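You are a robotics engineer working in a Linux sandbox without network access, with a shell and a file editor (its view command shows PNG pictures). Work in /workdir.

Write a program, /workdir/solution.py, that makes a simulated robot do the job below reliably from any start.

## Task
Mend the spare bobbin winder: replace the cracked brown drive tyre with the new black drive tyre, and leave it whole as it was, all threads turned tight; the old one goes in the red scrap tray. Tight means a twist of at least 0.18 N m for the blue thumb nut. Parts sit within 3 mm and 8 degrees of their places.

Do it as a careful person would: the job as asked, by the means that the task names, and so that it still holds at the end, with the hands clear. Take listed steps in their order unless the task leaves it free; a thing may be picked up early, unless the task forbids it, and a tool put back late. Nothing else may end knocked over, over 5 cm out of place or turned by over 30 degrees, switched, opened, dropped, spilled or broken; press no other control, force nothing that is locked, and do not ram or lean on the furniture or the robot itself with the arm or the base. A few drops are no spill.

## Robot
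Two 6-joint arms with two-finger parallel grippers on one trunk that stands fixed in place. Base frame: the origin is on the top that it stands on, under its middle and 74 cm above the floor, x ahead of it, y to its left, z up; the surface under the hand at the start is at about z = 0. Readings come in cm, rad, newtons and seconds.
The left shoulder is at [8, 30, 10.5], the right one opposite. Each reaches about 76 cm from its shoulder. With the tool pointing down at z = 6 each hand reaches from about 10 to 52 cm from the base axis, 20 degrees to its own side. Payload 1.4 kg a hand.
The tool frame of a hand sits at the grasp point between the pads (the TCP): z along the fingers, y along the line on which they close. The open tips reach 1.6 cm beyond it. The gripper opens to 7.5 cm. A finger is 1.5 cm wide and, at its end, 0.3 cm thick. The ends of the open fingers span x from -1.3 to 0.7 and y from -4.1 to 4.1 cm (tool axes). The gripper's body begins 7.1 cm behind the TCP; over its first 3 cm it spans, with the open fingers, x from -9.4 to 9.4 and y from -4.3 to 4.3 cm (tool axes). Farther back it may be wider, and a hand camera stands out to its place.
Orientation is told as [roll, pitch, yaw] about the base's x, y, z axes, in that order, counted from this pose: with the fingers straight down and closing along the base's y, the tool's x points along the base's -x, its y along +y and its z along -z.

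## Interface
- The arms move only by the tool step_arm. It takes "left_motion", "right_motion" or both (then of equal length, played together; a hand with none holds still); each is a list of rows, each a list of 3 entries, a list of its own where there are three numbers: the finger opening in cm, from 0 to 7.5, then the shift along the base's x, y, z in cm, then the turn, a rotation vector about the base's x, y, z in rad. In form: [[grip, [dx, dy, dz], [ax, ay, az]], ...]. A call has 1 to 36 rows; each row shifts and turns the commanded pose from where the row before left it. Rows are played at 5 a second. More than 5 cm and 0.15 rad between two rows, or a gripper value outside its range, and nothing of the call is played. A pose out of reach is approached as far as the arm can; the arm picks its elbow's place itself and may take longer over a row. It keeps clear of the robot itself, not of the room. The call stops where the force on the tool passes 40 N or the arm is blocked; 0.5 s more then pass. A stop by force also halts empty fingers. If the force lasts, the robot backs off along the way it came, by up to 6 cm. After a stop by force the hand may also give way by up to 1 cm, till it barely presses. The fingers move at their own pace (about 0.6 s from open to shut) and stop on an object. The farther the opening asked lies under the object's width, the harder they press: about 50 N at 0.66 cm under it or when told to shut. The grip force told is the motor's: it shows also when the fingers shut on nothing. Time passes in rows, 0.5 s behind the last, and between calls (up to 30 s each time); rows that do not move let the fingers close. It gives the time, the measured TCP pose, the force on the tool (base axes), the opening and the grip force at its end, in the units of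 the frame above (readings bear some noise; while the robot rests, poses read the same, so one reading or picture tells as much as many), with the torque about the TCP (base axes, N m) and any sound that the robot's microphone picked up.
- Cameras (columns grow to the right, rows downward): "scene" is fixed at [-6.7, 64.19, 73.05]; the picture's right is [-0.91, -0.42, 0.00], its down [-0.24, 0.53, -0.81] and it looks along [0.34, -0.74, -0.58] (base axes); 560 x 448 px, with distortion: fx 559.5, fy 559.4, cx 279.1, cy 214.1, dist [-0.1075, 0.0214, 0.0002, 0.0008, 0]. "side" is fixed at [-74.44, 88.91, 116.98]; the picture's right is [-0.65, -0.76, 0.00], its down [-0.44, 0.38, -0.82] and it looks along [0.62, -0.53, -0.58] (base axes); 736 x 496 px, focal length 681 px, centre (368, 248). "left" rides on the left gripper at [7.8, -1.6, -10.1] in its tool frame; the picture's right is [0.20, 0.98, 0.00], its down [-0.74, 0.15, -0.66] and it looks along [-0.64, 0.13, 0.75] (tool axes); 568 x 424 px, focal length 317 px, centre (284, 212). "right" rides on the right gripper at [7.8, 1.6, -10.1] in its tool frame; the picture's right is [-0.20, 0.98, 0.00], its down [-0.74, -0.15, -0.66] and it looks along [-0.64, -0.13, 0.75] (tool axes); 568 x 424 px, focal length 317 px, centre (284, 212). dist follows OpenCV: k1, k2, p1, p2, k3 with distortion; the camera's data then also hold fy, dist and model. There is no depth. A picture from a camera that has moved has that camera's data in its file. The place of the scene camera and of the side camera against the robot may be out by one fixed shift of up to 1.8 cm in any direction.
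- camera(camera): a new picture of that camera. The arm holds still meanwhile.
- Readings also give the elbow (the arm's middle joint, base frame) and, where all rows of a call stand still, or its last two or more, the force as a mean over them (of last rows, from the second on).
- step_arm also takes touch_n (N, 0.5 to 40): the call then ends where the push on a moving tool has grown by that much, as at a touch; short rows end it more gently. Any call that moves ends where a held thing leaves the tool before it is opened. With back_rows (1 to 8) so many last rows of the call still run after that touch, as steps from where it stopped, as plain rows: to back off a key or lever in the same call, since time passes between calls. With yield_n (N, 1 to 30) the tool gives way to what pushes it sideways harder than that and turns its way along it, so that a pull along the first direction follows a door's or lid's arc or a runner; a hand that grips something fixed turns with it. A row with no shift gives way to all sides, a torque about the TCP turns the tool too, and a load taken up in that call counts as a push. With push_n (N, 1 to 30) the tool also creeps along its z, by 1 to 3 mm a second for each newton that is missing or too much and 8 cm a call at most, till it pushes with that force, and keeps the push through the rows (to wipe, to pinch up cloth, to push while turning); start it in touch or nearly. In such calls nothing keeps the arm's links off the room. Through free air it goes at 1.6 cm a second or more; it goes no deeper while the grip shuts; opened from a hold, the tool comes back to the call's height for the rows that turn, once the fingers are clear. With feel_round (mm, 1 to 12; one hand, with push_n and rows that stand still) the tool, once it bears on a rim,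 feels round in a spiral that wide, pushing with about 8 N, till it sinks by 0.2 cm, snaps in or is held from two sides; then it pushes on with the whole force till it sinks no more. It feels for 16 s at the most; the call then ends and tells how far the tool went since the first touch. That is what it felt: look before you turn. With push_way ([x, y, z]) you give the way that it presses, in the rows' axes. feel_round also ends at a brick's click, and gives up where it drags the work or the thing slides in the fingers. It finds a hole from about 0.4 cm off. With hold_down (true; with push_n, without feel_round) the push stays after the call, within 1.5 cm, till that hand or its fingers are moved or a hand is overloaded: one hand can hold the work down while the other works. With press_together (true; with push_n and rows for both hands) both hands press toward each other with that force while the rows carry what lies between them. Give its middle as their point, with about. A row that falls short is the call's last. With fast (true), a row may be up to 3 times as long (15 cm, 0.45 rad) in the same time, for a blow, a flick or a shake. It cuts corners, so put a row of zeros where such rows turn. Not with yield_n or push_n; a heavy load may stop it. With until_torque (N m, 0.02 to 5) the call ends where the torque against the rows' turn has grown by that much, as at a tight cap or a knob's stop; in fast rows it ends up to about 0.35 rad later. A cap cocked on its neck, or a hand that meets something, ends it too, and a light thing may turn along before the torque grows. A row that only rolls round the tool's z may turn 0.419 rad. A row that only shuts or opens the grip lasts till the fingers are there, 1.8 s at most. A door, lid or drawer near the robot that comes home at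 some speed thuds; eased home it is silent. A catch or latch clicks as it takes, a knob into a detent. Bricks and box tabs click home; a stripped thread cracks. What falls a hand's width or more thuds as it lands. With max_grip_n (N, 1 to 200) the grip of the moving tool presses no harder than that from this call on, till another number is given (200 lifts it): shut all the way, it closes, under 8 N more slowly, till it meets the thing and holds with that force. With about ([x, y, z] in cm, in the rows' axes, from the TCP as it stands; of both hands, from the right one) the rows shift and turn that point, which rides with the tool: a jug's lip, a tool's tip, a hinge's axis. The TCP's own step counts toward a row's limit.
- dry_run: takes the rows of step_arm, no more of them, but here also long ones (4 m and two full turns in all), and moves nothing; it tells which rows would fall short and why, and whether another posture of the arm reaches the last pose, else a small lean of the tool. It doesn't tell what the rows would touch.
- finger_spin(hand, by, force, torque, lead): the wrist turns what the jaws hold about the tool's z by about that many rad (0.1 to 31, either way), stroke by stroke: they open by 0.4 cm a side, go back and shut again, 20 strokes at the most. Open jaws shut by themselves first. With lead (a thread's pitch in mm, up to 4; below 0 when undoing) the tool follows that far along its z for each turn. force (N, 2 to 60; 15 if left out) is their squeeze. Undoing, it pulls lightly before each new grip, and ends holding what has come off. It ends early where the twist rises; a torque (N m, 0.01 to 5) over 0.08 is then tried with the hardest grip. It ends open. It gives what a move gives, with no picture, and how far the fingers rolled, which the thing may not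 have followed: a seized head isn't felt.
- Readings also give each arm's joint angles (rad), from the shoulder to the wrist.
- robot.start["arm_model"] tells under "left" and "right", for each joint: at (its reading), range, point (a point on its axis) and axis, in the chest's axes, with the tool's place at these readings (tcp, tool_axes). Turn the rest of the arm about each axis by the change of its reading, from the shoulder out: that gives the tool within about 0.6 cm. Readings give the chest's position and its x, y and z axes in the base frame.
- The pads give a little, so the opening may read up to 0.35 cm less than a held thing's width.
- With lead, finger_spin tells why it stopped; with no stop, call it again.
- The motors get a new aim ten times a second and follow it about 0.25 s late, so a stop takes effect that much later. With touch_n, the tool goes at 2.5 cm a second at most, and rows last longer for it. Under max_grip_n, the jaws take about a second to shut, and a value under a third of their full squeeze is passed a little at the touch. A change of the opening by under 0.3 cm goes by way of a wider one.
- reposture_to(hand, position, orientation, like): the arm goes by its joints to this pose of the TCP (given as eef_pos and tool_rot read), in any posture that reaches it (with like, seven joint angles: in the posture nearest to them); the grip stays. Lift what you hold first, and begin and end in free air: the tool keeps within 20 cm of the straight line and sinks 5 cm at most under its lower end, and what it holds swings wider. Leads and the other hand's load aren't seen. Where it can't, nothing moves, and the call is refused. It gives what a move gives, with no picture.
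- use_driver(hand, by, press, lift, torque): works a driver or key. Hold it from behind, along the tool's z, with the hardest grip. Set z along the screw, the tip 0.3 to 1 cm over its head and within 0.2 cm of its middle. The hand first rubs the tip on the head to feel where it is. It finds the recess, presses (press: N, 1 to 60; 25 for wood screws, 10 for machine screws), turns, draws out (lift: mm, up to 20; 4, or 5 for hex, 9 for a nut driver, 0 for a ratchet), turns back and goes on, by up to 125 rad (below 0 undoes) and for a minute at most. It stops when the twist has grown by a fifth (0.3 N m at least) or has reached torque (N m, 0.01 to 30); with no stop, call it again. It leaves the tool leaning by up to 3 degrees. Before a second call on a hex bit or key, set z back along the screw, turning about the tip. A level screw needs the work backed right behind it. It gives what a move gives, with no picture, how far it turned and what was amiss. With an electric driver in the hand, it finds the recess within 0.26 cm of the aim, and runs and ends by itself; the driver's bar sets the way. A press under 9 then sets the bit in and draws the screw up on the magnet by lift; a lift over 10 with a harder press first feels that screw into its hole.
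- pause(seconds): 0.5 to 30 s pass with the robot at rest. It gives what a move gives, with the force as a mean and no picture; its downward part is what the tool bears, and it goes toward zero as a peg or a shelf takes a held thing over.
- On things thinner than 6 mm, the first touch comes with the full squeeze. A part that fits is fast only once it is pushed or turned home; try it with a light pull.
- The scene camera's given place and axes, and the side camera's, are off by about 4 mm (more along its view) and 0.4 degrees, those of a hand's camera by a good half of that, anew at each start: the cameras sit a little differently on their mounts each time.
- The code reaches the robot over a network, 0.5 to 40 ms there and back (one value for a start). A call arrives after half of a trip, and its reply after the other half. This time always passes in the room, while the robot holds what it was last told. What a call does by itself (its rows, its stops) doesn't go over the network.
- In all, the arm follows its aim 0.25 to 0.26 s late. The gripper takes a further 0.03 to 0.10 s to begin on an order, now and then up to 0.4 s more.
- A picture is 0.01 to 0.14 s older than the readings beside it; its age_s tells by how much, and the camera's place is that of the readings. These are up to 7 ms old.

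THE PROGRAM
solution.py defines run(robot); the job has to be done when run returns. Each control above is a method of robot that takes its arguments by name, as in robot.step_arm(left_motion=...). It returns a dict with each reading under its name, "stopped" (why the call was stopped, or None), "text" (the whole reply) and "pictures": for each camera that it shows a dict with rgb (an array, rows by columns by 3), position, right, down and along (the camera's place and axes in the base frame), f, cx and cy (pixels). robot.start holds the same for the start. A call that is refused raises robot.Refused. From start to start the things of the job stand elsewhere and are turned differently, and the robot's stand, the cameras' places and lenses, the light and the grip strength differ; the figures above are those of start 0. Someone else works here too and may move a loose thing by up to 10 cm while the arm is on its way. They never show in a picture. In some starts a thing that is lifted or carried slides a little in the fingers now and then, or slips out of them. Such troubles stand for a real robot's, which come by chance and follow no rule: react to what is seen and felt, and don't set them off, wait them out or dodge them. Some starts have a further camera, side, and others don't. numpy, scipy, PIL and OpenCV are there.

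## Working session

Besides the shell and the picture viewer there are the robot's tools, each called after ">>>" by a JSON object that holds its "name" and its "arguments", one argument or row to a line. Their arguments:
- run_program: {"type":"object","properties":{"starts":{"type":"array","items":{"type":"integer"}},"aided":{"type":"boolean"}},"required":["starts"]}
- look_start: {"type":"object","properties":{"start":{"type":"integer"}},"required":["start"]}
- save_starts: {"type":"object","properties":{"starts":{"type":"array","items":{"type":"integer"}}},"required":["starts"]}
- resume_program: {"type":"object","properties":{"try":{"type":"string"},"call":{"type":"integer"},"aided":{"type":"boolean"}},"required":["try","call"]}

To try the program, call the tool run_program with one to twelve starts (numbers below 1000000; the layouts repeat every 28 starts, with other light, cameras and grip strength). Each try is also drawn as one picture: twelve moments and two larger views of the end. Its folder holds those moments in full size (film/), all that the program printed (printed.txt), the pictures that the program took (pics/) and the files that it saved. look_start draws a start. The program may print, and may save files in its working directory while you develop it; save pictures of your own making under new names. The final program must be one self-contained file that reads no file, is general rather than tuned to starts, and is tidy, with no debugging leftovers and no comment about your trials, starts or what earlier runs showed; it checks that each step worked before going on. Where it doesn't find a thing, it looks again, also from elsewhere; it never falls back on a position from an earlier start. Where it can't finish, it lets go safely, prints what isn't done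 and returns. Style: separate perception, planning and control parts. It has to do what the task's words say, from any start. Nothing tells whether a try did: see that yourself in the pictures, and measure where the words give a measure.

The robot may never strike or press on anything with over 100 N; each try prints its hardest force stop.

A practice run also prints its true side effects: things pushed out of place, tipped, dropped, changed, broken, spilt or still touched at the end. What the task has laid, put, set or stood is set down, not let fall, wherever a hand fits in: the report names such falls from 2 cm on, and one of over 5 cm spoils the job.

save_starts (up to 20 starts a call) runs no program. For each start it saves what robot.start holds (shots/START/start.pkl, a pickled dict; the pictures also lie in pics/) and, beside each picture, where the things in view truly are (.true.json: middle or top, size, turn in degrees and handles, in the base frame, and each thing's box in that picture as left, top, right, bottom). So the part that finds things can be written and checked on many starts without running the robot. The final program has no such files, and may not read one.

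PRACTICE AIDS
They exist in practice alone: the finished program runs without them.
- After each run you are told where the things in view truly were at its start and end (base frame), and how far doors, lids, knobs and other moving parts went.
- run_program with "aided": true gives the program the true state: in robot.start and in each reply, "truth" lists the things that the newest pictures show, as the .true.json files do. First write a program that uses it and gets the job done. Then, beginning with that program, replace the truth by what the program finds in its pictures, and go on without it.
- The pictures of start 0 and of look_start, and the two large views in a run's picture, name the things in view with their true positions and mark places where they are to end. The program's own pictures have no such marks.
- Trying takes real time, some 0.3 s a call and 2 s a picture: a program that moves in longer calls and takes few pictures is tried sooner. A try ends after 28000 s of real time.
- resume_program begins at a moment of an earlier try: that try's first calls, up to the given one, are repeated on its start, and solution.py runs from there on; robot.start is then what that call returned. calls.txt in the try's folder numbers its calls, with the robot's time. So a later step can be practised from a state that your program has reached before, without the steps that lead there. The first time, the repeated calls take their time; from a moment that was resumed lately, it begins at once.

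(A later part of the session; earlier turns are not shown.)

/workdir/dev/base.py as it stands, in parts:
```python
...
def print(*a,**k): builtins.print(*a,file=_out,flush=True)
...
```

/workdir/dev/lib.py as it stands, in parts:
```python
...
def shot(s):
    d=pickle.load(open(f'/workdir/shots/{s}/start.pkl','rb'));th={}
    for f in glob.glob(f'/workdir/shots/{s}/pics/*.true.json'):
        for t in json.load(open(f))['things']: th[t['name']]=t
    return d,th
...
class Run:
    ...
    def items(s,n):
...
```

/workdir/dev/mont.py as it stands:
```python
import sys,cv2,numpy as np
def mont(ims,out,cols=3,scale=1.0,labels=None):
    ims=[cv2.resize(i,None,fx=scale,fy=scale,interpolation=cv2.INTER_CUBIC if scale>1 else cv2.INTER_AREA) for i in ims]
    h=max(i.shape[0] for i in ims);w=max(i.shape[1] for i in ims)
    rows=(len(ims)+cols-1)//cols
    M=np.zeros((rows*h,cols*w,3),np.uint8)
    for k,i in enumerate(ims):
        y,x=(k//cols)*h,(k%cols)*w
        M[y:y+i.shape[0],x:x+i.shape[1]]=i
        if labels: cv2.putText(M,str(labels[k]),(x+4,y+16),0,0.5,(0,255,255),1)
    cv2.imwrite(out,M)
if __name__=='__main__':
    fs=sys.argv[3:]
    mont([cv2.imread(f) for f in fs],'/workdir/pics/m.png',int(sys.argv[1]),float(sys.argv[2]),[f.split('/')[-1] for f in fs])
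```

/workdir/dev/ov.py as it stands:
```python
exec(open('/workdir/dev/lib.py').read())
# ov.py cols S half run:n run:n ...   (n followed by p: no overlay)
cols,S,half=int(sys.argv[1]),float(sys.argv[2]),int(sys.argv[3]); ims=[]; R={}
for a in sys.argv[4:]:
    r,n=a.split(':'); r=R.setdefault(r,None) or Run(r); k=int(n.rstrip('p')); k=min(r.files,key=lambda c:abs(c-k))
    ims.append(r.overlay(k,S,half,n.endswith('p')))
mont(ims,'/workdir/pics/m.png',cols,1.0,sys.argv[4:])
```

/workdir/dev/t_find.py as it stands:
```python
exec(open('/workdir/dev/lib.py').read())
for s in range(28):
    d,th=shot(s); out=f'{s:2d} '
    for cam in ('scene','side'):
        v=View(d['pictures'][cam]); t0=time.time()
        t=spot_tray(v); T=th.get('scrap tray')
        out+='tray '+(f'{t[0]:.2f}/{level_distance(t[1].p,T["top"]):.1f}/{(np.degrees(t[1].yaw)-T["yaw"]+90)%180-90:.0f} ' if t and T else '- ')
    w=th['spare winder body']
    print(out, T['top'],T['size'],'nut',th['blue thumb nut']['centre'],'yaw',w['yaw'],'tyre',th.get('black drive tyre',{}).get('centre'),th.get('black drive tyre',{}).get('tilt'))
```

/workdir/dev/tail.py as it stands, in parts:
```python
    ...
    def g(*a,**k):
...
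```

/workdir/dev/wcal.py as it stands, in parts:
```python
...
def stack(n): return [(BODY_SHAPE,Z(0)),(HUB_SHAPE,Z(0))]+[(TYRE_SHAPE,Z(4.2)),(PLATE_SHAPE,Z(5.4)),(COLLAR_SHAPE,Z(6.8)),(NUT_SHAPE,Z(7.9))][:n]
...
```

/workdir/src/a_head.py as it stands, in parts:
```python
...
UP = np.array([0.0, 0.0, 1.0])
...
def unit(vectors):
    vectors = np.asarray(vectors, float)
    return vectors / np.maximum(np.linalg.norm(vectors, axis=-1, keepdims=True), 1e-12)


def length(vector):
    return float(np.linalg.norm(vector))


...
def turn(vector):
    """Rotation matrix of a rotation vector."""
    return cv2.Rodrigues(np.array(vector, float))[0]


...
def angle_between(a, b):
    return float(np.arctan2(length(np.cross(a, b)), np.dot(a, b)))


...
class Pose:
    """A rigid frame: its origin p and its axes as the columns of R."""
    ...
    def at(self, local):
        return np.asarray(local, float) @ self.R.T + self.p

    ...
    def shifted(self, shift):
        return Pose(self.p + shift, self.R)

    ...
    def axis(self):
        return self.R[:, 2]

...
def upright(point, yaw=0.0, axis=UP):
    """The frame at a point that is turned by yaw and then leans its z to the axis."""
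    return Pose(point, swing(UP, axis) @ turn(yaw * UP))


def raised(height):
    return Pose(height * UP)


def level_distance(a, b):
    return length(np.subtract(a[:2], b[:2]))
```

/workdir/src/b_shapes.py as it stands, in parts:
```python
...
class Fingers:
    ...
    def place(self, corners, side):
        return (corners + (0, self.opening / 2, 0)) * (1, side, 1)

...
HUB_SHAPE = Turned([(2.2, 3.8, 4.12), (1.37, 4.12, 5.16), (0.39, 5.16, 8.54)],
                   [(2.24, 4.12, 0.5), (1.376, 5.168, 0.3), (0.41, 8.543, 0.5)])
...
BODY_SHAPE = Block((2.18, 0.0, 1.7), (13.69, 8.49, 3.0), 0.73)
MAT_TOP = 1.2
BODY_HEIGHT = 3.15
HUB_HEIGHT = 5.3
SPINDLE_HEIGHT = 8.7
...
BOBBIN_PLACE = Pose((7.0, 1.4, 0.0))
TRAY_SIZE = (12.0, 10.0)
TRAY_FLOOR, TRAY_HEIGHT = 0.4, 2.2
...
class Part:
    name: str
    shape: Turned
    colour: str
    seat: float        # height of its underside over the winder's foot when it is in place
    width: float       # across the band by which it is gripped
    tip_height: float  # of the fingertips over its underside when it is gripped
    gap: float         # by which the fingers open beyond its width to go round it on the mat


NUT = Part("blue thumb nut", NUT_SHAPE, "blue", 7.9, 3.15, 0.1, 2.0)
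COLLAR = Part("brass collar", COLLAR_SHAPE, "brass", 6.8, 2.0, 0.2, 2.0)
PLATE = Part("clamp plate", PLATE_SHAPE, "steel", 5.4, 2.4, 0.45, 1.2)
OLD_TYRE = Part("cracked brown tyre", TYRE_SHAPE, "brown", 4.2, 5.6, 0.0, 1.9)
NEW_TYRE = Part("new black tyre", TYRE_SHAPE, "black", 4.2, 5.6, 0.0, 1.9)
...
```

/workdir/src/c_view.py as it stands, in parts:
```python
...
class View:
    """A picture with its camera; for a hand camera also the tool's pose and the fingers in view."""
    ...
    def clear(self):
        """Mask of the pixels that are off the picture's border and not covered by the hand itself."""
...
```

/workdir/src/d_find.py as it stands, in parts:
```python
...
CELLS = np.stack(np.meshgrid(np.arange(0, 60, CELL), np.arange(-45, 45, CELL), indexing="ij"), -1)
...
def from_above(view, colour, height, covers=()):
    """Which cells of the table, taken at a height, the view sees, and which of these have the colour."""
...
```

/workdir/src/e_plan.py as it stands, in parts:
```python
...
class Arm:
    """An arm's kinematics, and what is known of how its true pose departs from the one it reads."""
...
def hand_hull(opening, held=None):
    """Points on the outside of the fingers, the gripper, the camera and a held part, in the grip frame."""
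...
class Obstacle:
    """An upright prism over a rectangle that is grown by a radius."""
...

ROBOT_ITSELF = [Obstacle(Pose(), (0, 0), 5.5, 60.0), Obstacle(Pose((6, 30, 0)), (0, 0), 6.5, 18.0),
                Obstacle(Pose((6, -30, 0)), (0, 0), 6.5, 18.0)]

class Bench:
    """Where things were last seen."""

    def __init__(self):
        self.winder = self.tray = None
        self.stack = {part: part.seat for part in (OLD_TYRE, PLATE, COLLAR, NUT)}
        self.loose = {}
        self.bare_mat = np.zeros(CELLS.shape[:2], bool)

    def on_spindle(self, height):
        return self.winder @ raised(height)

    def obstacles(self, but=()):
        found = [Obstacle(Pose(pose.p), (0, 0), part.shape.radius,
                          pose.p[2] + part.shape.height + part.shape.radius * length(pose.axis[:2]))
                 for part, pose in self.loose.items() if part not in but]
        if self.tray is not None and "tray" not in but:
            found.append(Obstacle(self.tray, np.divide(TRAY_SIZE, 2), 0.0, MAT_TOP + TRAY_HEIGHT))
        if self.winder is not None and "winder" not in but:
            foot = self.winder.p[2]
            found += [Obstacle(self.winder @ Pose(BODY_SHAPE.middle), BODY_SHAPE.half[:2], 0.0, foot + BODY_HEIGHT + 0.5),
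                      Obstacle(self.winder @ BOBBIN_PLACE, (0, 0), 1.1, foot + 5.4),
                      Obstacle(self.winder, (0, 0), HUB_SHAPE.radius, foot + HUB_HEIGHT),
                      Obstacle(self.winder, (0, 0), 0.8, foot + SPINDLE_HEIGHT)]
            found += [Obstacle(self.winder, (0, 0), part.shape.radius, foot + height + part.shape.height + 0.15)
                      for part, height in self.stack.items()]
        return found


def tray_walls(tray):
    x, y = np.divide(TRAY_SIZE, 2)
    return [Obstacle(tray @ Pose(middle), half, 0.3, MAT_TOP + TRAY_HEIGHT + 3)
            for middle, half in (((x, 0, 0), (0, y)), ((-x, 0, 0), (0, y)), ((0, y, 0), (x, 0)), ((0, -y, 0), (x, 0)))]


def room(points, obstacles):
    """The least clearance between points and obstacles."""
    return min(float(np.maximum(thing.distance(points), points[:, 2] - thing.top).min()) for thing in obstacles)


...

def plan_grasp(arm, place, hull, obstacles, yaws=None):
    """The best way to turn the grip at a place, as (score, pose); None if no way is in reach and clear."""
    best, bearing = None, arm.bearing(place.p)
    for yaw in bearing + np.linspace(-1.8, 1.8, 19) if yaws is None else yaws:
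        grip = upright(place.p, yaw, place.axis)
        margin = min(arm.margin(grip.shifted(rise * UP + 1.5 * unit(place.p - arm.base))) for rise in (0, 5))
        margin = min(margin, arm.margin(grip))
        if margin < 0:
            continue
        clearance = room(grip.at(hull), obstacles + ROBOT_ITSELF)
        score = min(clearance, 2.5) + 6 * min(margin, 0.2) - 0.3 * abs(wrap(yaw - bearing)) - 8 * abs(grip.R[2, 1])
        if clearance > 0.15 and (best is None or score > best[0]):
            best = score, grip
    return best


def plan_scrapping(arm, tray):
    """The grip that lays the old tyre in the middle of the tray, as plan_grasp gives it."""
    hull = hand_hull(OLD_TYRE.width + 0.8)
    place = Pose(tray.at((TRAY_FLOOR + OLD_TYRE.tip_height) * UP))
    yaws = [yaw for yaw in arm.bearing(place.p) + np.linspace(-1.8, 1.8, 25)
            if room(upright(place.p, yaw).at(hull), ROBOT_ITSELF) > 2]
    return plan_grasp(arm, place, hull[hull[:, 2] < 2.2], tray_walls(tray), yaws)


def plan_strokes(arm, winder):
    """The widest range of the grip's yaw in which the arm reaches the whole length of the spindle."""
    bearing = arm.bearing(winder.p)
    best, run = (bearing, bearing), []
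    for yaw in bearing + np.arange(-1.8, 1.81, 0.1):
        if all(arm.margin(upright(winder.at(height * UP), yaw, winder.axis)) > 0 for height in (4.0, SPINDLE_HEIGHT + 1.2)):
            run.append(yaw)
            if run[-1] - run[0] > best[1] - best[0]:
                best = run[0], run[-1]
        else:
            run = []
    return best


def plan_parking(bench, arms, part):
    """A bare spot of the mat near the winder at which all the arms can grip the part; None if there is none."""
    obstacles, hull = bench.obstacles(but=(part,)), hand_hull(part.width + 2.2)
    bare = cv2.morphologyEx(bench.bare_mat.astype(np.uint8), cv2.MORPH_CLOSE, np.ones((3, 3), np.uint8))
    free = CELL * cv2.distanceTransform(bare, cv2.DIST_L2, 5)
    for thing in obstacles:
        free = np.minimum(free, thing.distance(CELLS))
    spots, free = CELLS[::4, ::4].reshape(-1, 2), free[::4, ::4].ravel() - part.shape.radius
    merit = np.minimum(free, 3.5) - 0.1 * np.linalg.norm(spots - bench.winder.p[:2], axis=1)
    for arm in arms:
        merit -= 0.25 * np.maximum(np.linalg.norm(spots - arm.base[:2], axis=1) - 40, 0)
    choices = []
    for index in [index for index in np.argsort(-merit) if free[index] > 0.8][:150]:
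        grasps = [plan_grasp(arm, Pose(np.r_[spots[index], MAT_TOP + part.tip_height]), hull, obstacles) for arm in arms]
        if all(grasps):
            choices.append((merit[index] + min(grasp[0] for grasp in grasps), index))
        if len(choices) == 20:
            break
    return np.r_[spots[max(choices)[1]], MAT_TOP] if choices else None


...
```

```bash
cd /workdir && python dev/t_find.py
```

```text
 0 tray 0.98/1.3/1 tray 0.98/1.9/1  [39.7, -27.1, 1.6] [11.4, 9.4] nut [33.5, -6.0, 9.9] yaw -98.0 tyre [17.3, 2.5, 1.6] 23
 1 tray 0.98/1.4/0 tray 0.95/2.7/0  [34.9, -12.6, 1.6] [11.4, 9.4] nut [24.4, 9.5, 9.9] yaw -79.0 tyre [23.9, -11.2, 1.8] 0
 2 tray 0.95/0.3/-4 tray 0.94/0.8/-4  [32.7, -14.7, 1.6] [11.4, 9.4] nut [37.1, 5.5, 9.9] yaw -139.0 tyre [18.9, -15.5, 1.8] 0
 3 tray 0.97/1.7/-2 tray 0.94/1.4/-2  [37.2, -16.7, 1.6] [11.4, 9.4] nut [21.0, 5.6, 9.9] yaw -69.0 tyre [27.2, -11.2, 1.8] 0
 4 tray 0.99/1.7/0 tray 0.99/1.7/0  [36.1, -10.1, 1.6] [11.4, 9.4] nut [23.8, 6.7, 9.9] yaw -83.0 tyre [21.7, -16.1, 1.8] 0
 5 tray 0.97/1.1/3 tray 0.91/1.1/3  [34.0, -14.2, 1.6] [11.4, 9.4] nut [27.8, 11.1, 9.9] yaw -85.0 tyre [14.5, 12.7, 1.8] 0
 6 tray 0.92/2.0/-0 tray 0.98/0.7/-0  [30.1, -31.8, 1.6] [11.4, 9.4] nut [35.9, -5.8, 9.9] yaw -70.0 tyre [20.6, -13.1, 1.8] 0
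 7 tray 0.98/1.9/-2 tray 0.98/0.6/-2  [41.7, -19.1, 1.6] [11.4, 9.4] nut [30.8, 4.0, 9.9] yaw -76.0 tyre [23.3, -13.5, 1.8] 0
 8 tray 0.93/0.7/-4 tray -0.08/67.6/-41  [33.1, -14.2, 1.6] [11.4, 9.4] nut [25.8, 11.0, 9.9] yaw -101.0 tyre [14.2, -12.3, 1.8] 0
 9 tray 0.99/0.9/-4 tray 0.97/2.3/-4  [39.7, -27.2, 1.6] [11.4, 9.4] nut [36.3, -5.6, 9.9] yaw -85.0 tyre [20.4, -8.2, 1.8] 0
10 tray 0.99/1.7/-2 tray 0.93/1.1/-2  [32.2, -10.4, 1.6] [11.4, 9.4] nut [37.8, 7.0, 9.9] yaw -129.0 tyre [21.7, 9.8, 1.8] 0
11 tray 0.99/1.5/1 tray 0.97/1.0/1  [34.8, -15.7, 1.6] [11.4, 9.4] nut [20.2, 8.4, 9.9] yaw -93.0 tyre [16.1, -13.4, 1.8] 0
12 tray 0.97/1.1/2 tray 0.96/1.0/2  [39.8, -16.3, 1.6] [11.4, 9.4] nut [28.1, 5.5, 9.9] yaw -74.0 tyre [19.1, -13.3, 1.8] 0
13 tray 0.91/2.8/3 tray 0.92/1.3/3  [26.7, -17.2, 1.6] [11.4, 9.4] nut [30.9, 5.3, 9.9] yaw -108.0 tyre [20.3, 0.1, 1.8] 0
14 tray 0.90/0.9/0 tray 0.35/2.6/-7  [37.1, -14.6, 1.6] [11.4, 9.4] nut [23.6, 5.7, 9.9] yaw -59.0 tyre [11.7, 5.7, 1.6] 23
15 tray 0.97/1.3/-2 tray 0.99/0.6/-2  [35.6, -26.2, 1.6] [11.4, 9.4] nut [25.9, -1.9, 9.9] yaw -80.0 tyre [16.4, -19.6, 1.8] 0
16 tray 0.98/0.8/-8 tray 0.97/0.8/-8  [16.8, 2.4, 1.4] [11.4, 9.4] nut [35.8, 4.0, 9.9] yaw -106.0 tyre [28.5, -13.4, 1.8] 0
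17 tray 0.97/0.9/-3 tray 0.95/1.1/-3  [36.8, -20.6, 1.6] [11.4, 9.4] nut [27.8, 2.1, 9.9] yaw -47.0 tyre [11.3, 2.0, 1.3] 15
18 tray 0.96/2.3/-4 tray 0.95/2.0/-4  [37.3, -13.4, 1.6] [11.4, 9.4] nut [38.7, 6.1, 9.9] yaw -131.0 tyre [25.5, -13.4, 1.8] 0
19 tray 0.96/1.2/-2 tray 0.98/0.5/-2  [40.1, -18.4, 1.6] [11.4, 9.4] nut [30.0, 4.9, 9.9] yaw -105.0 tyre [22.9, -14.1, 1.8] 0
20 tray 0.95/1.1/0 tray 0.93/0.8/0  [23.8, -9.7, 1.6] [11.4, 9.4] nut [33.0, 11.9, 9.9] yaw -93.0 tyre [18.9, 12.9, 1.5] 20
21 tray 0.96/2.2/1 tray 0.94/1.6/1  [37.5, -16.3, 1.6] [11.4, 9.4] nut [28.0, 6.4, 9.9] yaw -87.0 tyre [18.1, 8.6, 1.8] 0
22 tray 0.94/1.2/2 tray 0.95/1.0/2  [42.2, -15.6, 1.6] [11.4, 9.4] nut [37.7, 5.2, 9.9] yaw -43.0 tyre [21.4, 0.8, 1.8] 0
23 tray 0.09/1.3/86 tray 0.89/1.0/-4  [18.4, -4.7, 1.6] [11.4, 9.4] nut [33.4, 5.0, 9.9] yaw -103.0 tyre [23.4, 11.6, 1.8] 0
24 tray 0.93/1.0/2 tray 0.95/1.6/2  [35.8, -12.0, 1.6] [11.4, 9.4] nut [36.9, 8.5, 9.9] yaw -81.0 tyre [25.4, 11.6, 1.8] 0
25 tray 0.93/1.7/-4 tray 0.94/1.1/4  [24.8, -15.9, 1.6] [11.4, 9.4] nut [34.4, 4.1, 9.9] yaw -101.0 tyre [25.1, 9.8, 1.8] 0
26 tray 0.95/1.9/2 tray 0.94/2.0/2  [32.5, -16.6, 1.6] [11.4, 9.4] nut [27.8, 5.9, 9.9] yaw -78.0 tyre [16.2, 8.5, 1.7] 25
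27 tray 0.95/2.4/3 tray 0.97/0.9/-4  [23.8, -14.6, 1.6] [11.4, 9.4] nut [31.4, 4.5, 9.9] yaw -77.0 tyre [15.9, -3.6, 1.7] 23
```

```bash
cd /workdir && python - <<'E'
exec(open('/workdir/dev/lib.py').read())
for s in (0,20):
    d,th=shot(s)
    for f in sorted(glob.glob(f'/workdir/shots/{s}/pics/*side.true.json')):
        for t in json.load(open(f))['things']: print(s,{k:v for k,v in t.items() if k!='box'})
E
grep -n "tighten" -A400 runs/007_start15/trace.txt | grep -v "track\|measure\|height_on\|let_go\|leave_on\|take_hold\|close_on" | tail -32 | cut -c1-230
```

```text
0 {'name': 'spare winder body', 'centre': [33.2, -8.2, 5.6], 'size': [13.6, 8.4, 8.7], 'yaw': -98.0, 'tilt': 0, 'foot_top_z': [1.2, 9.9]}
0 {'name': 'black drive tyre', 'centre': [17.3, 2.5, 1.6], 'size': [5.6, 5.6, 1.2], 'yaw': 12.0, 'tilt': 23, 'foot_top_z': [-0.2, 3.5]}
0 {'name': 'clamp plate', 'centre': [33.5, -6.0, 7.3], 'size': [4.6, 4.6, 1.4], 'yaw': -98.0, 'tilt': 0, 'foot_top_z': [6.6, 8.0]}
0 {'name': 'brass collar', 'centre': [33.5, -6.0, 8.5], 'size': [2.0, 2.0, 1.1], 'yaw': -98.0, 'tilt': 0, 'foot_top_z': [8.0, 9.1]}
0 {'name': 'blue thumb nut', 'centre': [33.5, -6.0, 9.9], 'size': [3.2, 3.2, 1.6], 'yaw': -98.0, 'tilt': 0, 'foot_top_z': [9.1, 10.7]}
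0 {'name': 'cracked brown drive tyre', 'centre': [33.5, -6.0, 6.0], 'size': [5.6, 5.6, 1.2], 'yaw': -98.0, 'tilt': 0, 'foot_top_z': [5.4, 6.6]}
0 {'name': 'scrap tray', 'top': [39.7, -27.1, 1.6], 'size': [11.4, 9.4], 'yaw': -91.0}
0 {'name': 'black release collar', 'centre': [42.2, 26.4, 2.4], 'size': [2.5, 2.5, 0.6], 'yaw': -90.0, 'tilt': 0, 'foot_top_z': [2.1, 2.7]}
0 {'name': 'tension disc', 'centre': [42.2, 32.8, 2.3], 'size': [2.9, 2.9, 0.3], 'yaw': -90.0, 'tilt': 0, 'foot_top_z': [2.1, 2.4]}
0 {'name': 'black release collar', 'centre': [36.0, 26.4, 2.4], 'size': [2.5, 2.5, 0.6], 'yaw': -90.0, 'tilt': 0, 'foot_top_z': [2.1, 2.7]}
0 {'name': 'red scrap tray', 'centre': [39.7, -27.1, 2.3], 'size': [12.0, 10.0, 2.2], 'yaw': -91.0, 'tilt': 0, 'foot_top_z': [1.2, 3.4]}
0 {'name': 'tension disc', 'centre': [36.0, 32.8, 2.3], 'size': [2.9, 2.9, 0.3], 'yaw': -90.0, 'tilt': 0, 'foot_top_z': [2.1, 2.4]}
0 {'name': 'tension unit kit board', 'centre': [36.0, 29.6, 1.3], 'size': [42.0, 31.6, 2.5], 'yaw': -90.0, 'tilt': 0, 'foot_top_z': [0.0, 2.5]}
0 {'name': 'black release collar', 'centre': [48.4, 26.4, 2.4], 'size': [2.5, 2.5, 0.6], 'yaw': -90.0, 'tilt': 0, 'foot_top_z': [2.1, 2.7]}
0 {'name': 'tension disc', 'centre': [48.4, 32.8, 2.3], 'size': [2.9, 2.9, 0.3], 'yaw': -90.0, 'tilt': 0, 'foot_top_z': [2.1, 2.4]}
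0 {'name': 'red cone spring', 'centre': [42.2, 20.0, 2.9], 'size': [2.0, 2.0, 1.5], 'yaw': -90.0, 'tilt': 0, 'foot_top_z': [2.1, 3.6]}
20 {'name': 'spare winder body', 'centre': [32.9, 9.7, 5.6], 'size': [13.6, 8.4, 8.7], 'yaw': -93.0, 'tilt': 0, 'foot_top_z': [1.2, 9.9]}
20 {'name': 'black drive tyre', 'centre': [18.9, 12.9, 1.5], 'size': [5.6, 5.6, 1.2], 'yaw': 71.0, 'tilt': 20, 'foot_top_z': [-0.3, 3.3]}
20 {'name': 'clamp plate', 'centre': [33.0, 11.9, 7.3], 'size': [4.6, 4.6, 1.4], 'yaw': -93.0, 'tilt': 0, 'foot_top_z': [6.6, 8.0]}
20 {'name': 'blue thumb nut', 'centre': [33.0, 11.9, 9.9], 'size': [3.2, 3.2, 1.6], 'yaw': -93.0, 'tilt': 0, 'foot_top_z': [9.1, 10.7]}
20 {'name': 'cracked brown drive tyre', 'centre': [33.0, 11.9, 6.0], 'size': [5.6, 5.6, 1.2], 'yaw': -93.0, 'tilt': 0, 'foot_top_z': [5.4, 6.6]}
20 {'name': 'scrap tray', 'top': [23.8, -9.7, 1.6], 'size': [11.4, 9.4], 'yaw': -60.0}
20 {'name': 'tension knob', 'centre': [42.2, 28.6, 2.2], 'size': [2.6, 2.6, 1.9], 'yaw': -90.0, 'tilt': 0, 'foot_top_z': [1.2, 3.1]}
20 {'name': 'tension knob', 'centre': [36.0, 28.6, 2.2], 'size': [2.6, 2.6, 1.9], 'yaw': -90.0, 'tilt': 0, 'foot_top_z': [1.2, 3.1]}
20 {'name': 'red cone spring', 'centre': [42.2, 35.0, 2.9], 'size': [2.0, 2.0, 1.5], 'yaw': -90.0, 'tilt': 0, 'foot_top_z': [2.1, 3.6]}
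20 {'name': 'green cone spring', 'centre': [36.0, 35.0, 2.9], 'size': [2.0, 2.0, 1.5], 'yaw': -90.0, 'tilt': 0, 'foot_top_z': [2.1, 3.6]}
20 {'name': 'tension knob', 'centre': [48.4, 28.6, 2.2], 'size': [2.6, 2.6, 1.9], 'yaw': -90.0, 'tilt': 0, 'foot_top_z': [1.2, 3.1]}
20 {'name': 'yellow cone spring', 'centre': [48.4, 35.0, 2.9], 'size': [2.0, 2.0, 1.5], 'yaw': -90.0, 'tilt': 0, 'foot_top_z': [2.1, 3.6]}
20 {'name': 'black release collar', 'centre': [42.2, 41.4, 2.4], 'size': [2.5, 2.5, 0.6], 'yaw': -90.0, 'tilt': 0, 'foot_top_z': [2.1, 2.7]}
20 {'name': 'black release collar', 'centre': [36.0, 41.4, 2.4], 'size': [2.5, 2.5, 0.6], 'yaw': -90.0, 'tilt': 0, 'foot_top_z': [2.1, 2.7]}
20 {'name': 'tension unit base', 'centre': [27.2, 34.4, 4.5], 'size': [19.0, 7.6, 6.5], 'yaw': -90.0, 'tilt': 0, 'foot_top_z': [1.2, 7.7]}
20 {'name': 'black release collar', 'centre': [48.4, 41.4, 2.4], 'size': [2.5, 2.5, 0.6], 'yaw': -90.0, 'tilt': 0, 'foot_top_z': [2.1, 2.7]}
1417- 600   . R 29r g0.0 d[0.10,0.24,-0.02] r[-0.07,-0.02,-0.97] {'until_torque': 0.22} -> [26.03,-2.71,10.96] [-0.07,-0.21,-0.73] F[0, 0, 0] T[-0.10,0.16,0.06] w3.03/21  right joints allow a turn about the tool's z of: [0.349, -3
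1418- 600   TRUE nut[25.8,-1.9,9.9]y-83.0t0
1419- 600  < twist True
1421- 600   > relax R
1422- 601    . R 1r g0.0 d[0.23,-0.15,0.40] r[-0.01,-0.04,0.03]  -> [26.10,-2.74,10.97] [-0.06,-0.23,-0.72] F[0, -1, -2] T[0.03,0.12,0.01] w3.03/21  right joints allow a turn about the tool's z of: [0.349, -3.84]
1424- 601    > set_opening R 5.55
1425- 602     . R 1r g5.5 d[0.00,0.00,0.00] r[0.00,0.00,0.00]  -> [25.92,-2.77,11.40] [-0.07,-0.23,-0.72] F[0, 0, -1] T[0.05,-0.01,0.00] w5.55/0  right joints allow a turn about the tool's z of: [0.349, -3.84]
1426- 602     TRUE nut[25.8,-1.9,9.9]y-82.0t0
1427- 602  > twist R 3.36 [26.01,-2.82,1.20] [0.00,0.00,1.00]
1428- 603   . R 25r g5.5 d[0.19,-0.08,-0.00] r[0.23,0.08,3.35]  -> [25.92,-2.98,11.71] [0.06,-0.31,2.60] F[-1, -1, 0] T[0.03,0.00,-0.01] w5.55/0  right joints allow a turn about the tool's z of: [4.014, -0.175]
1429- 603  < twist True
1433- 604  > grip_on_spindle R nut 2.62
1435- 605   > nudge R [0.54,-0.18,-0.86,-0.02,-0.04,0.00]
1436- 606    . R 1r g5.5 d[0.34,-0.34,-0.74] r[-0.02,-0.04,-0.01]  -> [26.45,-2.91,11.29] [0.05,-0.28,2.61] F[1, 0, 2] T[-0.01,0.03,0.00] w5.55/0  right joints allow a turn about the tool's z of: [3.84, -0.175]
1438- 607   > nudge R [-0.01,-0.20,-0.46,-0.02,-0.01,0.00]
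1439- 608    . R 1r g5.5 d[-0.02,-0.17,-0.34] r[-0.01,-0.01,0.00]  -> [26.59,-3.29,10.62] [0.06,-0.26,2.61] F[2, 1, 2] T[0.00,0.05,0.02] w5.55/0  right joints allow a turn about the tool's z of: [3.84, -0.175]
1441- 609   > nudge R [-0.25,0.28,0.21,0.01,0.00,0.00]
1442- 610    . R 1r g5.5 d[-0.29,0.54,0.78] r[0.03,0.00,0.00]  -> [26.20,-3.10,10.75] [0.06,-0.27,2.61] F[1, 1, 0] T[-0.01,-0.01,0.02] w5.55/0  right joints allow a turn about the tool's z of: [3.84, -0.349]
1444- 611   > nudge R [0.12,0.08,0.13,0.00,-0.01,0.00]
1445- 612    . R 1r g5.5 d[0.33,-0.02,0.13] r[-0.00,-0.02,0.00]  -> [26.30,-3.01,10.87] [0.06,-0.27,2.61] F[0, -1, -1] T[-0.02,-0.02,-0.01] w5.55/0  right joints allow a turn about the tool's z of: [3.84, -0.175]
1448- 613    > set_opening R 0
1449- 614     . R 1r g0.0 d[0.00,0.00,0.00] r[0.00,0.00,0.00] {'max_grip_n': 25.0} -> [26.34,-3.05,11.02] [0.05,-0.27,2.61] F[-1, 0, 0] T[0.21,-0.12,-0.04] w3.07/22  right joints allow a turn about the tool's z of: [3.84, -0.175]
1450- 614  > twist R -3.40 [25.98,-2.85,1.20] [0.00,0.00,1.00] 0.12 0.04
1451- 615   . R 36r g0.0 d[-0.42,-0.21,-0.02] r[-0.08,-0.03,-1.21] {'until_torque': 0.22} -> [26.16,-2.94,10.99] [0.05,-0.17,1.44] F[3, 2, 0] T[-0.02,0.27,0.23] w3.03/25  right joints allow a turn about the tool's z of: [2.618, -1
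1452- 615   TRUE new[25.8,-1.9,6.0]y-175.0t0 pl[25.8,-1.9,7.3]y-57.0t0 co[25.8,-1.9,8.5]y-57.0t0 nut[25.8,-1.9,9.9]y-143.0t0
1454- 616   TRUE W[26.1,-4.1,5.6]y-81.0t0 new[25.7,-2.0,6.0]y-178.0t0 pl[25.8,-1.9,7.3]y-62.0t0 co[25.8,-1.9,8.5]y-62.0t0 nut[25.8,-1.9,9.9]y165.0t0 tray[35.6,-26.1,1.6]y-88.0tNone
1455- 616  < twist False
1457- 616   > relax R
1458- 617    . R 1r g0.0 d[0.00,0.00,0.00] r[0.00,0.00,0.00]  -> [26.09,-2.78,10.99] [-0.02,-0.15,0.47] F[0, 0, 1] T[0.16,0.04,-0.02] w3.03/26  right joints allow a turn about the tool's z of: [1.571, -2.618]
1460- 617    > set_opening R 5.55
1461- 618     . R 1r g5.5 d[0.00,0.00,0.00] r[0.00,0.00,0.00]  -> [26.10,-2.79,10.99] [-0.02,-0.15,0.47] F[0, -1, 0] T[0.03,-0.03,-0.03] w5.55/0  right joints allow a turn about the tool's z of: [1.571, -2.618]
1465- 620 . R 25r g5.5 d[13.14,-26.77,1.60] r[0.01,0.24,-0.47]  -> [39.11,-29.48,12.67] [0.04,0.07,0.01] F[-2, 2, -1] T[0.02,-0.01,0.00] w5.55/0  right joints allow a turn about the tool's z of: [2.094, -2.094]
```

View /workdir/runs/008_start1/film.png

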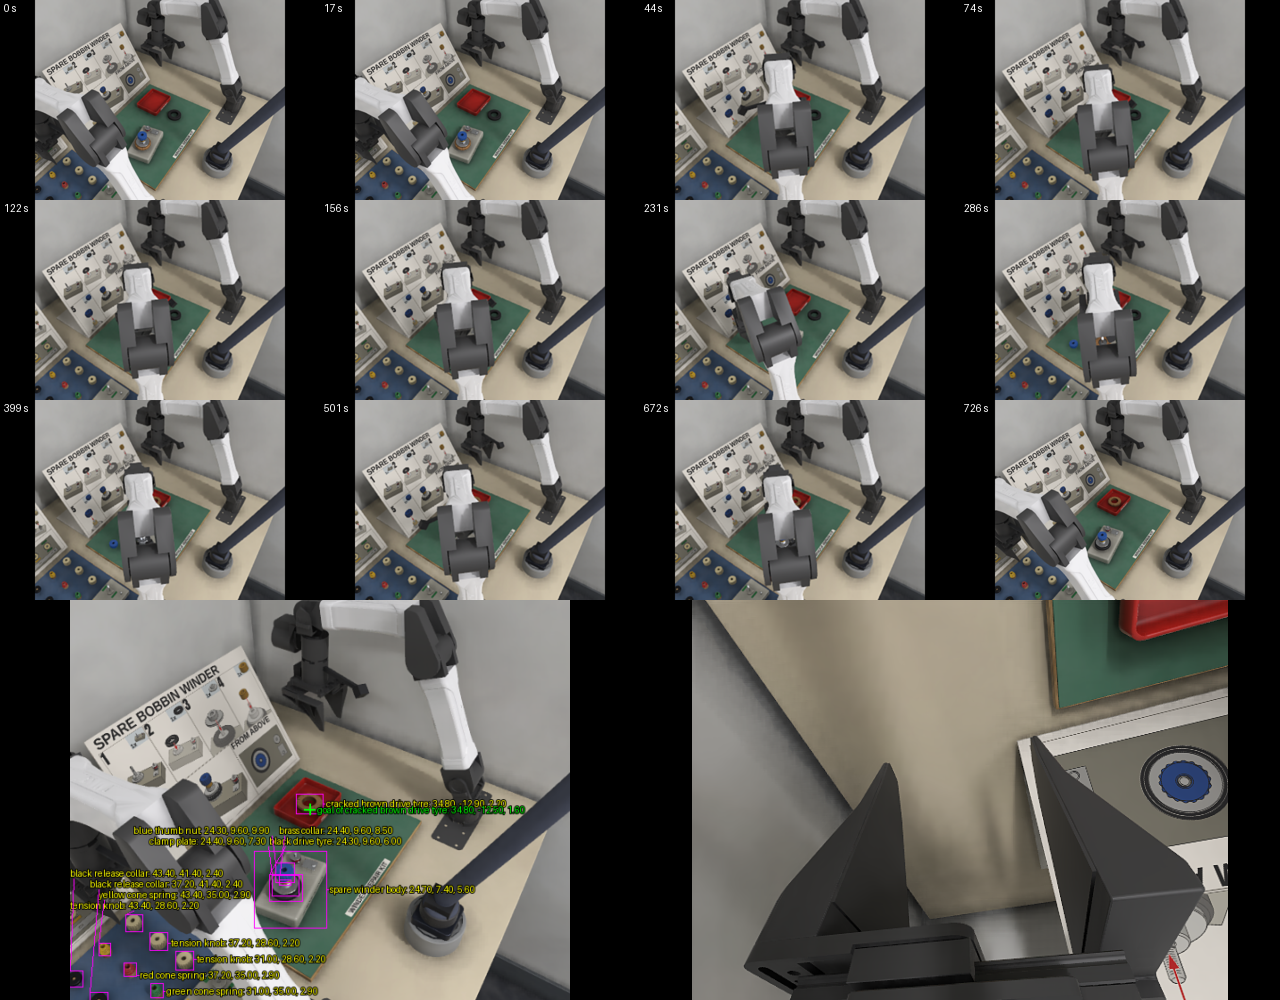

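```bash
cd /workdir && grep -n "spot_tray\|TRUE.*tray" runs/008_start1/trace.txt | cut -c1-220; N=$(grep "spot_tray" runs/008_start1/trace.txt | awk '{print "8.1:"$1"p"}' | tail -3); python dev/ov.py 3 0.8 300 $N
```

```text
1:   0 TRUE W[24.8,7.4,5.6]y-79.0t0 new[23.9,-11.2,1.8]y165.0t0 pl[24.4,9.5,7.3]y-79.0t0 co[24.4,9.5,8.5]y-79.0t0 nut[24.4,9.5,9.9]y-79.0t0 old[24.4,9.5,6.0]y-79.0t0 tray[34.9,-12.6,1.6]y-90.0tNone
42:  27    = spot_tray  -> (0.98,<35.40,-12.00,1.20 y1.57 a0.000,0.000>)
166:  76      TRUE pl[24.3,9.5,7.3]y-79.0t0 co[24.3,9.5,8.6]y-79.0t0 nut[24.3,9.5,10.3]y72.0t0 old[24.3,9.5,6.0]y-79.0t0 tray[34.8,-12.6,1.6]y-90.0tNone
511: 226    = spot_tray  -> (0.66,<35.10,-13.20,1.20 y1.70 a0.000,0.000>)
517: 228    = spot_tray  -> (0.54,<34.50,-13.20,1.20 y1.70 a0.000,0.000>)
531: 234      TRUE tray[34.9,-12.6,1.6]y-90.0tNone
538: 238    = spot_tray  -> (0.81,<35.10,-12.90,1.20 y1.57 a0.000,0.000>)
922: 402     TRUE nut[24.4,9.5,10.3]y88.0t0 tray[34.9,-12.5,1.6]y-90.0tNone
1004: 432     TRUE pl[24.3,9.6,7.3]y-79.0t0 co[24.3,9.6,8.6]y-79.0t0 nut[24.3,9.6,10.0]y78.0t0 tray[34.8,-12.5,1.6]y-90.0tNone
```

View /workdir/pics/m.png

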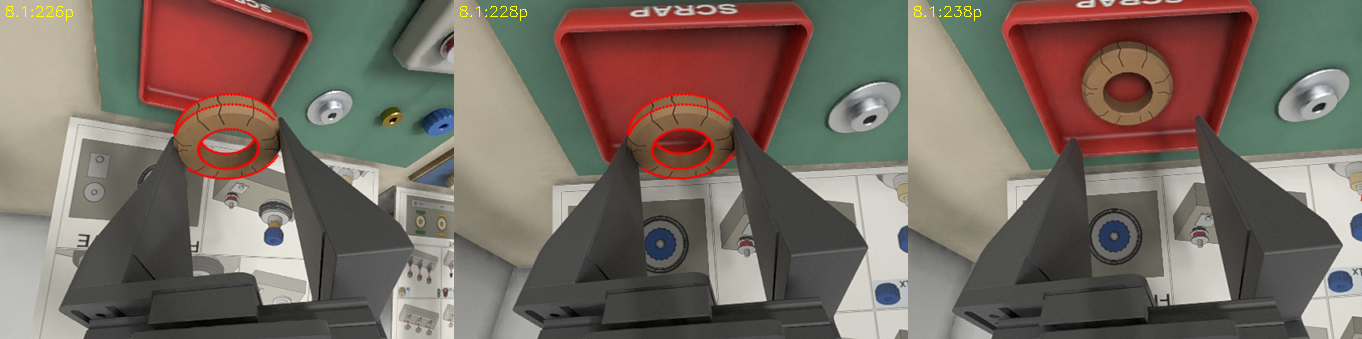

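```bash
cd /workdir && python - <<'E'
import re
def sub(f,a,b,n=1):
    s=open(f).read(); assert s.count(a)>=1,(f,a); open(f,'w').write(s.replace(a,b) if n==0 else s.replace(a,b,n))
def between(f,a,b,new):
    s=open(f).read(); i=s.index(a); j=s.index(b,i) if b else len(s); open(f,'w').write(s[:i]+new+s[j:])
open('dev/ed.py','w').write('''def sub(f,a,b,n=1):
    f='/workdir/src/'+f+'.py'; s=open(f).read(); assert s.count(a)>=1,(f,a); assert n==0 or s.count(a)==1,('many',f,a); open(f,'w').write(s.replace(a,b))
def between(f,a,b,new):
    f='/workdir/src/'+f+'.py'; s=open(f).read(); assert s.count(a)==1,(f,a,s.count(a)); i=s.index(a); j=s.index(b,i+1) if b else len(s); open(f,'w').write(s[:i]+new+s[j:])
''')
exec(open('dev/ed.py').read())
sub('b_shapes','''"brass", 6.8, 2.0, 0.2, 2.0)''','''"brass", 6.8, 2.0, 0.25, 2.0)''')
sub('b_shapes','''"steel", 5.4, 2.4, 0.45, 1.2)''','''"steel", 5.4, 2.4, 0.62, 1.4)''')
sub('b_shapes','to go round it on the mat','to go round it')
between('e_plan','ROBOT_ITSELF =','class Bench','''ROBOT_ITSELF = [Obstacle(Pose(), (0, 0), 5.4, 4.5), Obstacle(Pose(), (0, 0), 4.3, 11.5),
                Obstacle(Pose((-6, 0, 0)), (4.5, 0), 2.0, 60.0),
                Obstacle(Pose((6, 30, 0)), (0, 0), 6.5, 18.0), Obstacle(Pose((6, -30, 0)), (0, 0), 6.5, 18.0)]


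''')
between('e_plan','def plan_grasp','def plan_scrapping','''def plan_grasp(arm, place, hull, obstacles, pitches=(0.0,)):
    """The best way to set the grip at a place, as (score, pose); None if no way is in reach and clear.

    pitches: angles about the line on which the fingers close; the first is the one wished for.
    """
    best, bearing = None, arm.bearing(place.p)
    bulk = np.linalg.norm(hull, axis=1) > 7
    for pitch in pitches:
        for twist in np.linspace(-1.8, 1.8, 25):
            grip = upright(place.p, bearing + twist, place.axis) @ Pose(R=turn((0, pitch, 0)))
            margin = arm.margin(grip)
            if margin < 0:
                continue
            margin = min([margin] + [arm.margin(grip.shifted(rise * UP + 1.5 * unit(place.p - arm.base))) for rise in (0, 5)])
            points = grip.at(hull)
            clearance = min(room(points, obstacles), room(points, ROBOT_ITSELF) - 1.0, points[bulk, 2].min() - MAT_TOP - 1.0)
            score = (min(clearance, 2.5) + 6 * min(margin, 0.2) - 0.3 * abs(twist) - 8 * abs(grip.R[2, 1])
                     - 5 * abs(pitch - pitches[0]))
            if margin > 0 and clearance > 0.15 and (best is None or score > best[0]):
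                best = score, grip
    return best


''')
E
cat dev/x_dry.py; cat runs/009_start14/printed.txt | head -70
```

```text
def run(robot):
    rng=np.random.default_rng(1); out=[]; t0=_time.time()
    for side in ('left','right'):
        h=Hand(robot,side); sg=1 if side=='left' else -1; n=0
        while n<330:
            k=n%3
            p=np.array([rng.uniform(7,17),rng.uniform(-9,9),rng.uniform(1.2,8)]) if k<2 else np.array([rng.uniform(10,50),sg*rng.uniform(-22,30),rng.uniform(1.2,16)])
            g=upright(p,h.arm.bearing(p)+rng.uniform(-2,2),unit([rng.normal()*.2,rng.normal()*.2,1]))
            if h.arm.margin(g)<(0 if k<2 else -1.5): continue
            st=h.read_tool.step_to(h.arm.read_tool(g)); n+=1
            r=robot.dry_run(**{side+'_motion':[[7.5,st[:3].tolist(),st[3:].tolist()]]})
            out.append((side,g.p,g.R,h.arm.margin(g),r))
    _pickle.dump(out,open('dry.pkl','wb')); print(_time.time()-t0)
125.50693202018738
```

```bash
cd /workdir && python - <<'E'
exec(open('dev/ed.py').read())
between('e_plan','class Bench','def room','''class Bench:
    """Where things were last seen."""

    def __init__(self):
        self.winder = self.tray = None
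        self.stack = {part: part.seat for part in (OLD_TYRE, PLATE, COLLAR, NUT)}  # heights on the spindle
        self.loose = {}   # poses of the parts that lie about
        self.missed = {}  # points at which parts went missing
        self.bare_mat = np.zeros(CELLS.shape[:2], bool)

    def on_spindle(self, height):
        return self.winder @ raised(height)

    @property
    def body(self):
        top = self.winder.p[2] + BODY_HEIGHT + 0.4
        return Obstacle(self.winder @ Pose(BODY_SHAPE.middle), BODY_SHAPE.half[:2], 0.0, top)

    def obstacles(self, but=None):
        found = [Obstacle(Pose(pose.p), (0, 0), part.shape.radius,
                          pose.p[2] + part.shape.height + part.shape.radius * length(pose.axis[:2]))
                 for part, pose in self.loose.items() if part is not but]
        if self.tray is not None:
            x, y = np.divide(TRAY_SIZE, 2) - 0.15
            found += [Obstacle(self.tray @ Pose(middle), half, 0.15, MAT_TOP + TRAY_HEIGHT)
                      for side in (-1, 1) for middle, half in (((side * x, 0, 0), (0, y)), ((0, side * y, 0), (x, 0)))]
        if self.winder is not None:
            foot = self.winder.p[2]
            found += [self.body, Obstacle(self.winder @ BOBBIN_PLACE, (0, 0), 1.1, foot + 5.4),
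                      Obstacle(self.winder, (0, 0), HUB_SHAPE.radius, foot + HUB_HEIGHT),
                      Obstacle(self.winder, (0, 0), 0.8, foot + SPINDLE_HEIGHT)]
            found += [Obstacle(self.winder, (0, 0), part.shape.radius, foot + height + part.shape.height + 0.15)
                      for part, height in self.stack.items()]
        return found


''')
between('e_plan','def plan_scrapping','def plan_strokes','''def plan_picking(bench, arm, part):
    """The grasp of a loose part; the hand pitches against the part only where it can't get at it squarely."""
    pose = bench.loose[part]
    place = pose @ raised(part.tip_height)
    if angle_between(place.axis, UP) < 0.12:
        place = Pose(place.p)
    obstacles = [thing for thing in bench.obstacles(but=part) if thing.top > pose.p[2] + 0.9]
    return plan_grasp(arm, place, hand_hull(part.width + part.gap), obstacles, (0, 0.2, -0.2, 0.4, -0.4, 0.6, 0.8))


def plan_laying(bench, arm, part, spot, pitch=0.0):
    """The grasp with which a part, held at a pitch, is laid on a spot."""
    place = Pose(spot + part.tip_height * UP)
    pitches = np.linspace(pitch, 0, int(abs(pitch) / 0.1) + 1)
    return plan_grasp(arm, place, hand_hull(part.width + part.gap), bench.obstacles(), pitches)


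''')
sub('e_plan','''    obstacles, hull = bench.obstacles(but=(part,)), hand_hull(part.width + 2.2)
''','')
sub('e_plan','''    for thing in obstacles:
        free =''','''    for thing in bench.obstacles():
        free =''')
sub('e_plan','''[plan_grasp(arm, Pose(np.r_[spots[index], MAT_TOP + part.tip_height]), hull, obstacles) for arm in arms]''','''[plan_laying(bench, arm, part, np.r_[spots[index], MAT_TOP]) for arm in arms]''')
E
cat > dev/t_plan.py <<'E'
exec(open('/workdir/dev/lib.py').read())
for s in range(28):
    d,th=shot(s); arms=[Arm(d['arm_model'][k],np.array(d['chest position'])) for k in('left','right')]
    b=Bench(); b.winder=upright(np.r_[th['blue thumb nut']['centre'][:2],1.2],np.radians(th['spare winder body']['yaw'])); T=th['scrap tray']
    b.tray=upright(np.r_[T['top'][:2],1.2],np.radians(T['yaw'])); b.stack={}
    for cam in ('scene','side'): b.bare_mat|=from_above(View(d['pictures'][cam]),'green',MAT_TOP)[1]
    t=th['black drive tyre']; a=np.radians(t['tilt']); ax=np.array([-np.sin(a),0,np.cos(a)])
    b.loose[NEW_TYRE]=upright(np.array(t['centre'])-0.6*ax,0,ax)
    w=sorted(range(2),key=lambda i:abs(level_distance(arms[i].base,b.winder.p)-33))[0]
    f=lambda g: '  -  ' if g is None else f'{g[0]:5.2f}'
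    t0=time.time(); P=[plan_picking(b,a,NEW_TYRE) for a in arms]; t1=time.time()-t0
    print(s,'LR'[w],'strokes',[round(np.diff(plan_strokes(a,b.winder))[0],1) for a in arms],'pick',[f(g) for g in P],[g and round(angle_between(g[1].axis,ax),2) for g in P],[g and round(g[1].yaw,2) for g in P],'tray',[f(plan_laying(b,a,OLD_TYRE,b.tray.at(TRAY_FLOOR*UP))) for a in arms],round(t1,2),end=' ')
    t0=time.time(); print(plan_parking(b,arms,OLD_TYRE),round(time.time()-t0,1))
E
python dev/t_plan.py
```

```text
0 R strokes [np.float64(1.2), np.float64(3.4)] pick [' 1.88', ' 1.81'] [0.0, 0.2] [-2.97, 3.03] tray ['  -  ', ' 2.25'] 0.19 [24.  -3.   1.2] 0.6
1 L strokes [np.float64(3.6), np.float64(2.0)] pick [' 3.20', ' 3.52'] [0.0, 0.0] [-0.26, 0.21] tray ['  -  ', ' 2.35'] 0.15 [19.2 -4.2  1.2] 0.8
2 L strokes [np.float64(3.0), np.float64(0.0)] pick [' 3.15', ' 3.48'] [0.0, 0.0] [-1.14, 0.09] tray ['  -  ', ' 2.01'] 0.16 [24.  -4.2  1.2] 0.5
3 L strokes [np.float64(3.6), np.float64(3.2)] pick [' 3.00', ' 3.48'] [0.0, 0.0] [-0.35, -0.03] tray ['  -  ', ' 2.28'] 0.18 [33.6  1.8  1.2] 0.6
4 L strokes [np.float64(3.6), np.float64(2.8)] pick [' 2.61', ' 3.52'] [0.2, 0.0] [-0.94, 0.12] tray ['  -  ', ' 2.26'] 0.14 [37.2  4.2  1.2] 0.5
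5 L strokes [np.float64(3.6), np.float64(0.0)] pick [' 3.48', ' 3.66'] [0.0, 0.0] [-1.86, 1.52] tray ['  -  ', ' 2.38'] 0.16 [21.6 -4.2  1.2] 0.5
6 R strokes [np.float64(0.0), np.float64(3.2)] pick [' 3.70', ' 3.70'] [0.0, 0.0] [-1.24, 0.86] tray ['  -  ', ' 2.30'] 0.15 [24.  -4.2  1.2] 0.5
7 L strokes [np.float64(3.6), np.float64(2.4)] pick [' 3.54', ' 3.70'] [0.0, 0.0] [-1.19, 0.76] tray ['  -  ', ' 2.27'] 0.14 [20.4  5.4  1.2] 0.5
8 L strokes [np.float64(3.6), np.float64(1.2)] pick [' 3.66', ' 3.48'] [0.0, 0.0] [-1.53, 0.39] tray ['  -  ', ' 2.30'] 0.15 [21.6 -4.2  1.2] 0.5
9 R strokes [np.float64(0.0), np.float64(3.0)] pick [' 3.70', ' 3.70'] [0.0, 0.0] [-1.21, 0.99] tray ['  -  ', ' 2.30'] 0.16 [26.4  1.8  1.2] 0.5
10 L strokes [np.float64(3.0), np.float64(0.0)] pick [' 3.70', ' 3.70'] [0.0, 0.0] [-0.91, 1.19] tray ['  -  ', ' 2.24'] 0.15 [28.8 11.4  1.2] 2.6
11 L strokes [np.float64(3.6), np.float64(2.8)] pick [' 3.66', ' 3.48'] [0.0, 0.0] [-1.19, 0.27] tray ['  -  ', ' 2.28'] 0.14 [32.4 -0.6  1.2] 0.5
12 L strokes [np.float64(3.6), np.float64(2.4)] pick [' 3.70', ' 3.52'] [0.0, 0.0] [-1.28, 0.31] tray ['  -  ', ' 2.26'] 0.15 [22.8 -6.6  1.2] 0.6
13 L strokes [np.float64(3.6), np.float64(2.2)] pick [' 2.96', ' 3.11'] [0.0, 0.0] [-0.07, 2.93] tray ['  -  ', ' 2.16'] 0.16 [39.6 -3.   1.2] 0.9
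14 L strokes [np.float64(3.6), np.float64(3.0)] pick ['-1.06', '-1.89'] [0.2, 0.2] [-0.41, -0.38] tray ['  -  ', ' 2.24'] 0.15 [ 20.4 -10.2   1.2] 0.5
15 R strokes [np.float64(3.4), np.float64(3.6)] pick [' 1.62', ' 1.96'] [0.2, 0.0] [-2.11, -0.11] tray ['  -  ', ' 2.25'] 0.13 [37.2 -0.6  1.2] 0.5
16 L strokes [np.float64(3.0), np.float64(1.4)] pick [' 2.70', ' 3.70'] [0.2, 0.0] [-1.09, 0.64] tray [' 2.30', ' 2.25'] 0.13 [27.6  6.6  1.2] 2.7
17 L strokes [np.float64(3.6), np.float64(3.2)] pick ['-0.97', '-1.59'] [0.4, 0.4] [-3.03, -3.08] tray ['  -  ', ' 2.26'] 0.16 [21.6 -9.   1.2] 0.5
18 L strokes [np.float64(2.8), np.float64(0.0)] pick [' 2.42', ' 3.66'] [0.2, 0.0] [-0.25, 0.55] tray ['  -  ', ' 2.30'] 0.15 [25.2  7.8  1.2] 0.5
19 L strokes [np.float64(3.6), np.float64(2.4)] pick [' 3.39', ' 3.70'] [0.0, 0.0] [-1.2, 0.76] tray ['  -  ', ' 2.30'] 0.15 [19.2  3.   1.2] 0.5
20 L strokes [np.float64(3.6), np.float64(0.0)] pick [' 3.12', ' 2.83'] [0.0, 0.0] [-0.02, 0.07] tray [' 2.11', ' 2.23'] 0.16 [36.  -4.2  1.2] 0.5
21 L strokes [np.float64(3.6), np.float64(2.4)] pick [' 3.05', ' 2.82'] [0.0, 0.0] [-0.31, -0.08] tray ['  -  ', ' 2.31'] 0.16 [22.8 -9.   1.2] 0.6
22 L strokes [np.float64(2.8), np.float64(0.0)] pick [' 3.70', ' 3.70'] [0.0, 0.0] [-1.09, 1.11] tray ['  -  ', ' 2.33'] 0.16 [30.  -5.4  1.2] 0.5
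23 L strokes [np.float64(3.4), np.float64(1.6)] pick [' 3.66', ' 2.95'] [0.0, 0.0] [-0.66, 0.42] tray [' 2.29', ' 2.27'] 0.16 [21.6  4.2  1.2] 2.8
24 L strokes [np.float64(3.2), np.float64(0.0)] pick [' 3.57', ' 3.11'] [0.0, 0.0] [-0.31, 0.68] tray ['  -  ', ' 2.25'] 0.15 [25.2  0.6  1.2] 0.5
25 L strokes [np.float64(3.2), np.float64(1.8)] pick [' 3.57', ' 2.53'] [0.0, 0.0] [-0.36, 0.37] tray ['  -  ', ' 2.25'] 0.16 [24.  -1.8  1.2] 1.8
26 L strokes [np.float64(3.6), np.float64(2.4)] pick [' 1.60', ' 1.24'] [0.0, 0.0] [-2.92, -0.19] tray ['  -  ', ' 2.35'] 0.16 [40.8  1.8  1.2] 1.0
27 L strokes [np.float64(3.6), np.float64(2.2)] pick [' 0.86', ' 1.22'] [0.2, 0.2] [-3.08, 3.01] tray [' 0.65', ' 2.31'] 0.16 [19.2  5.4  1.2] 0.5
```

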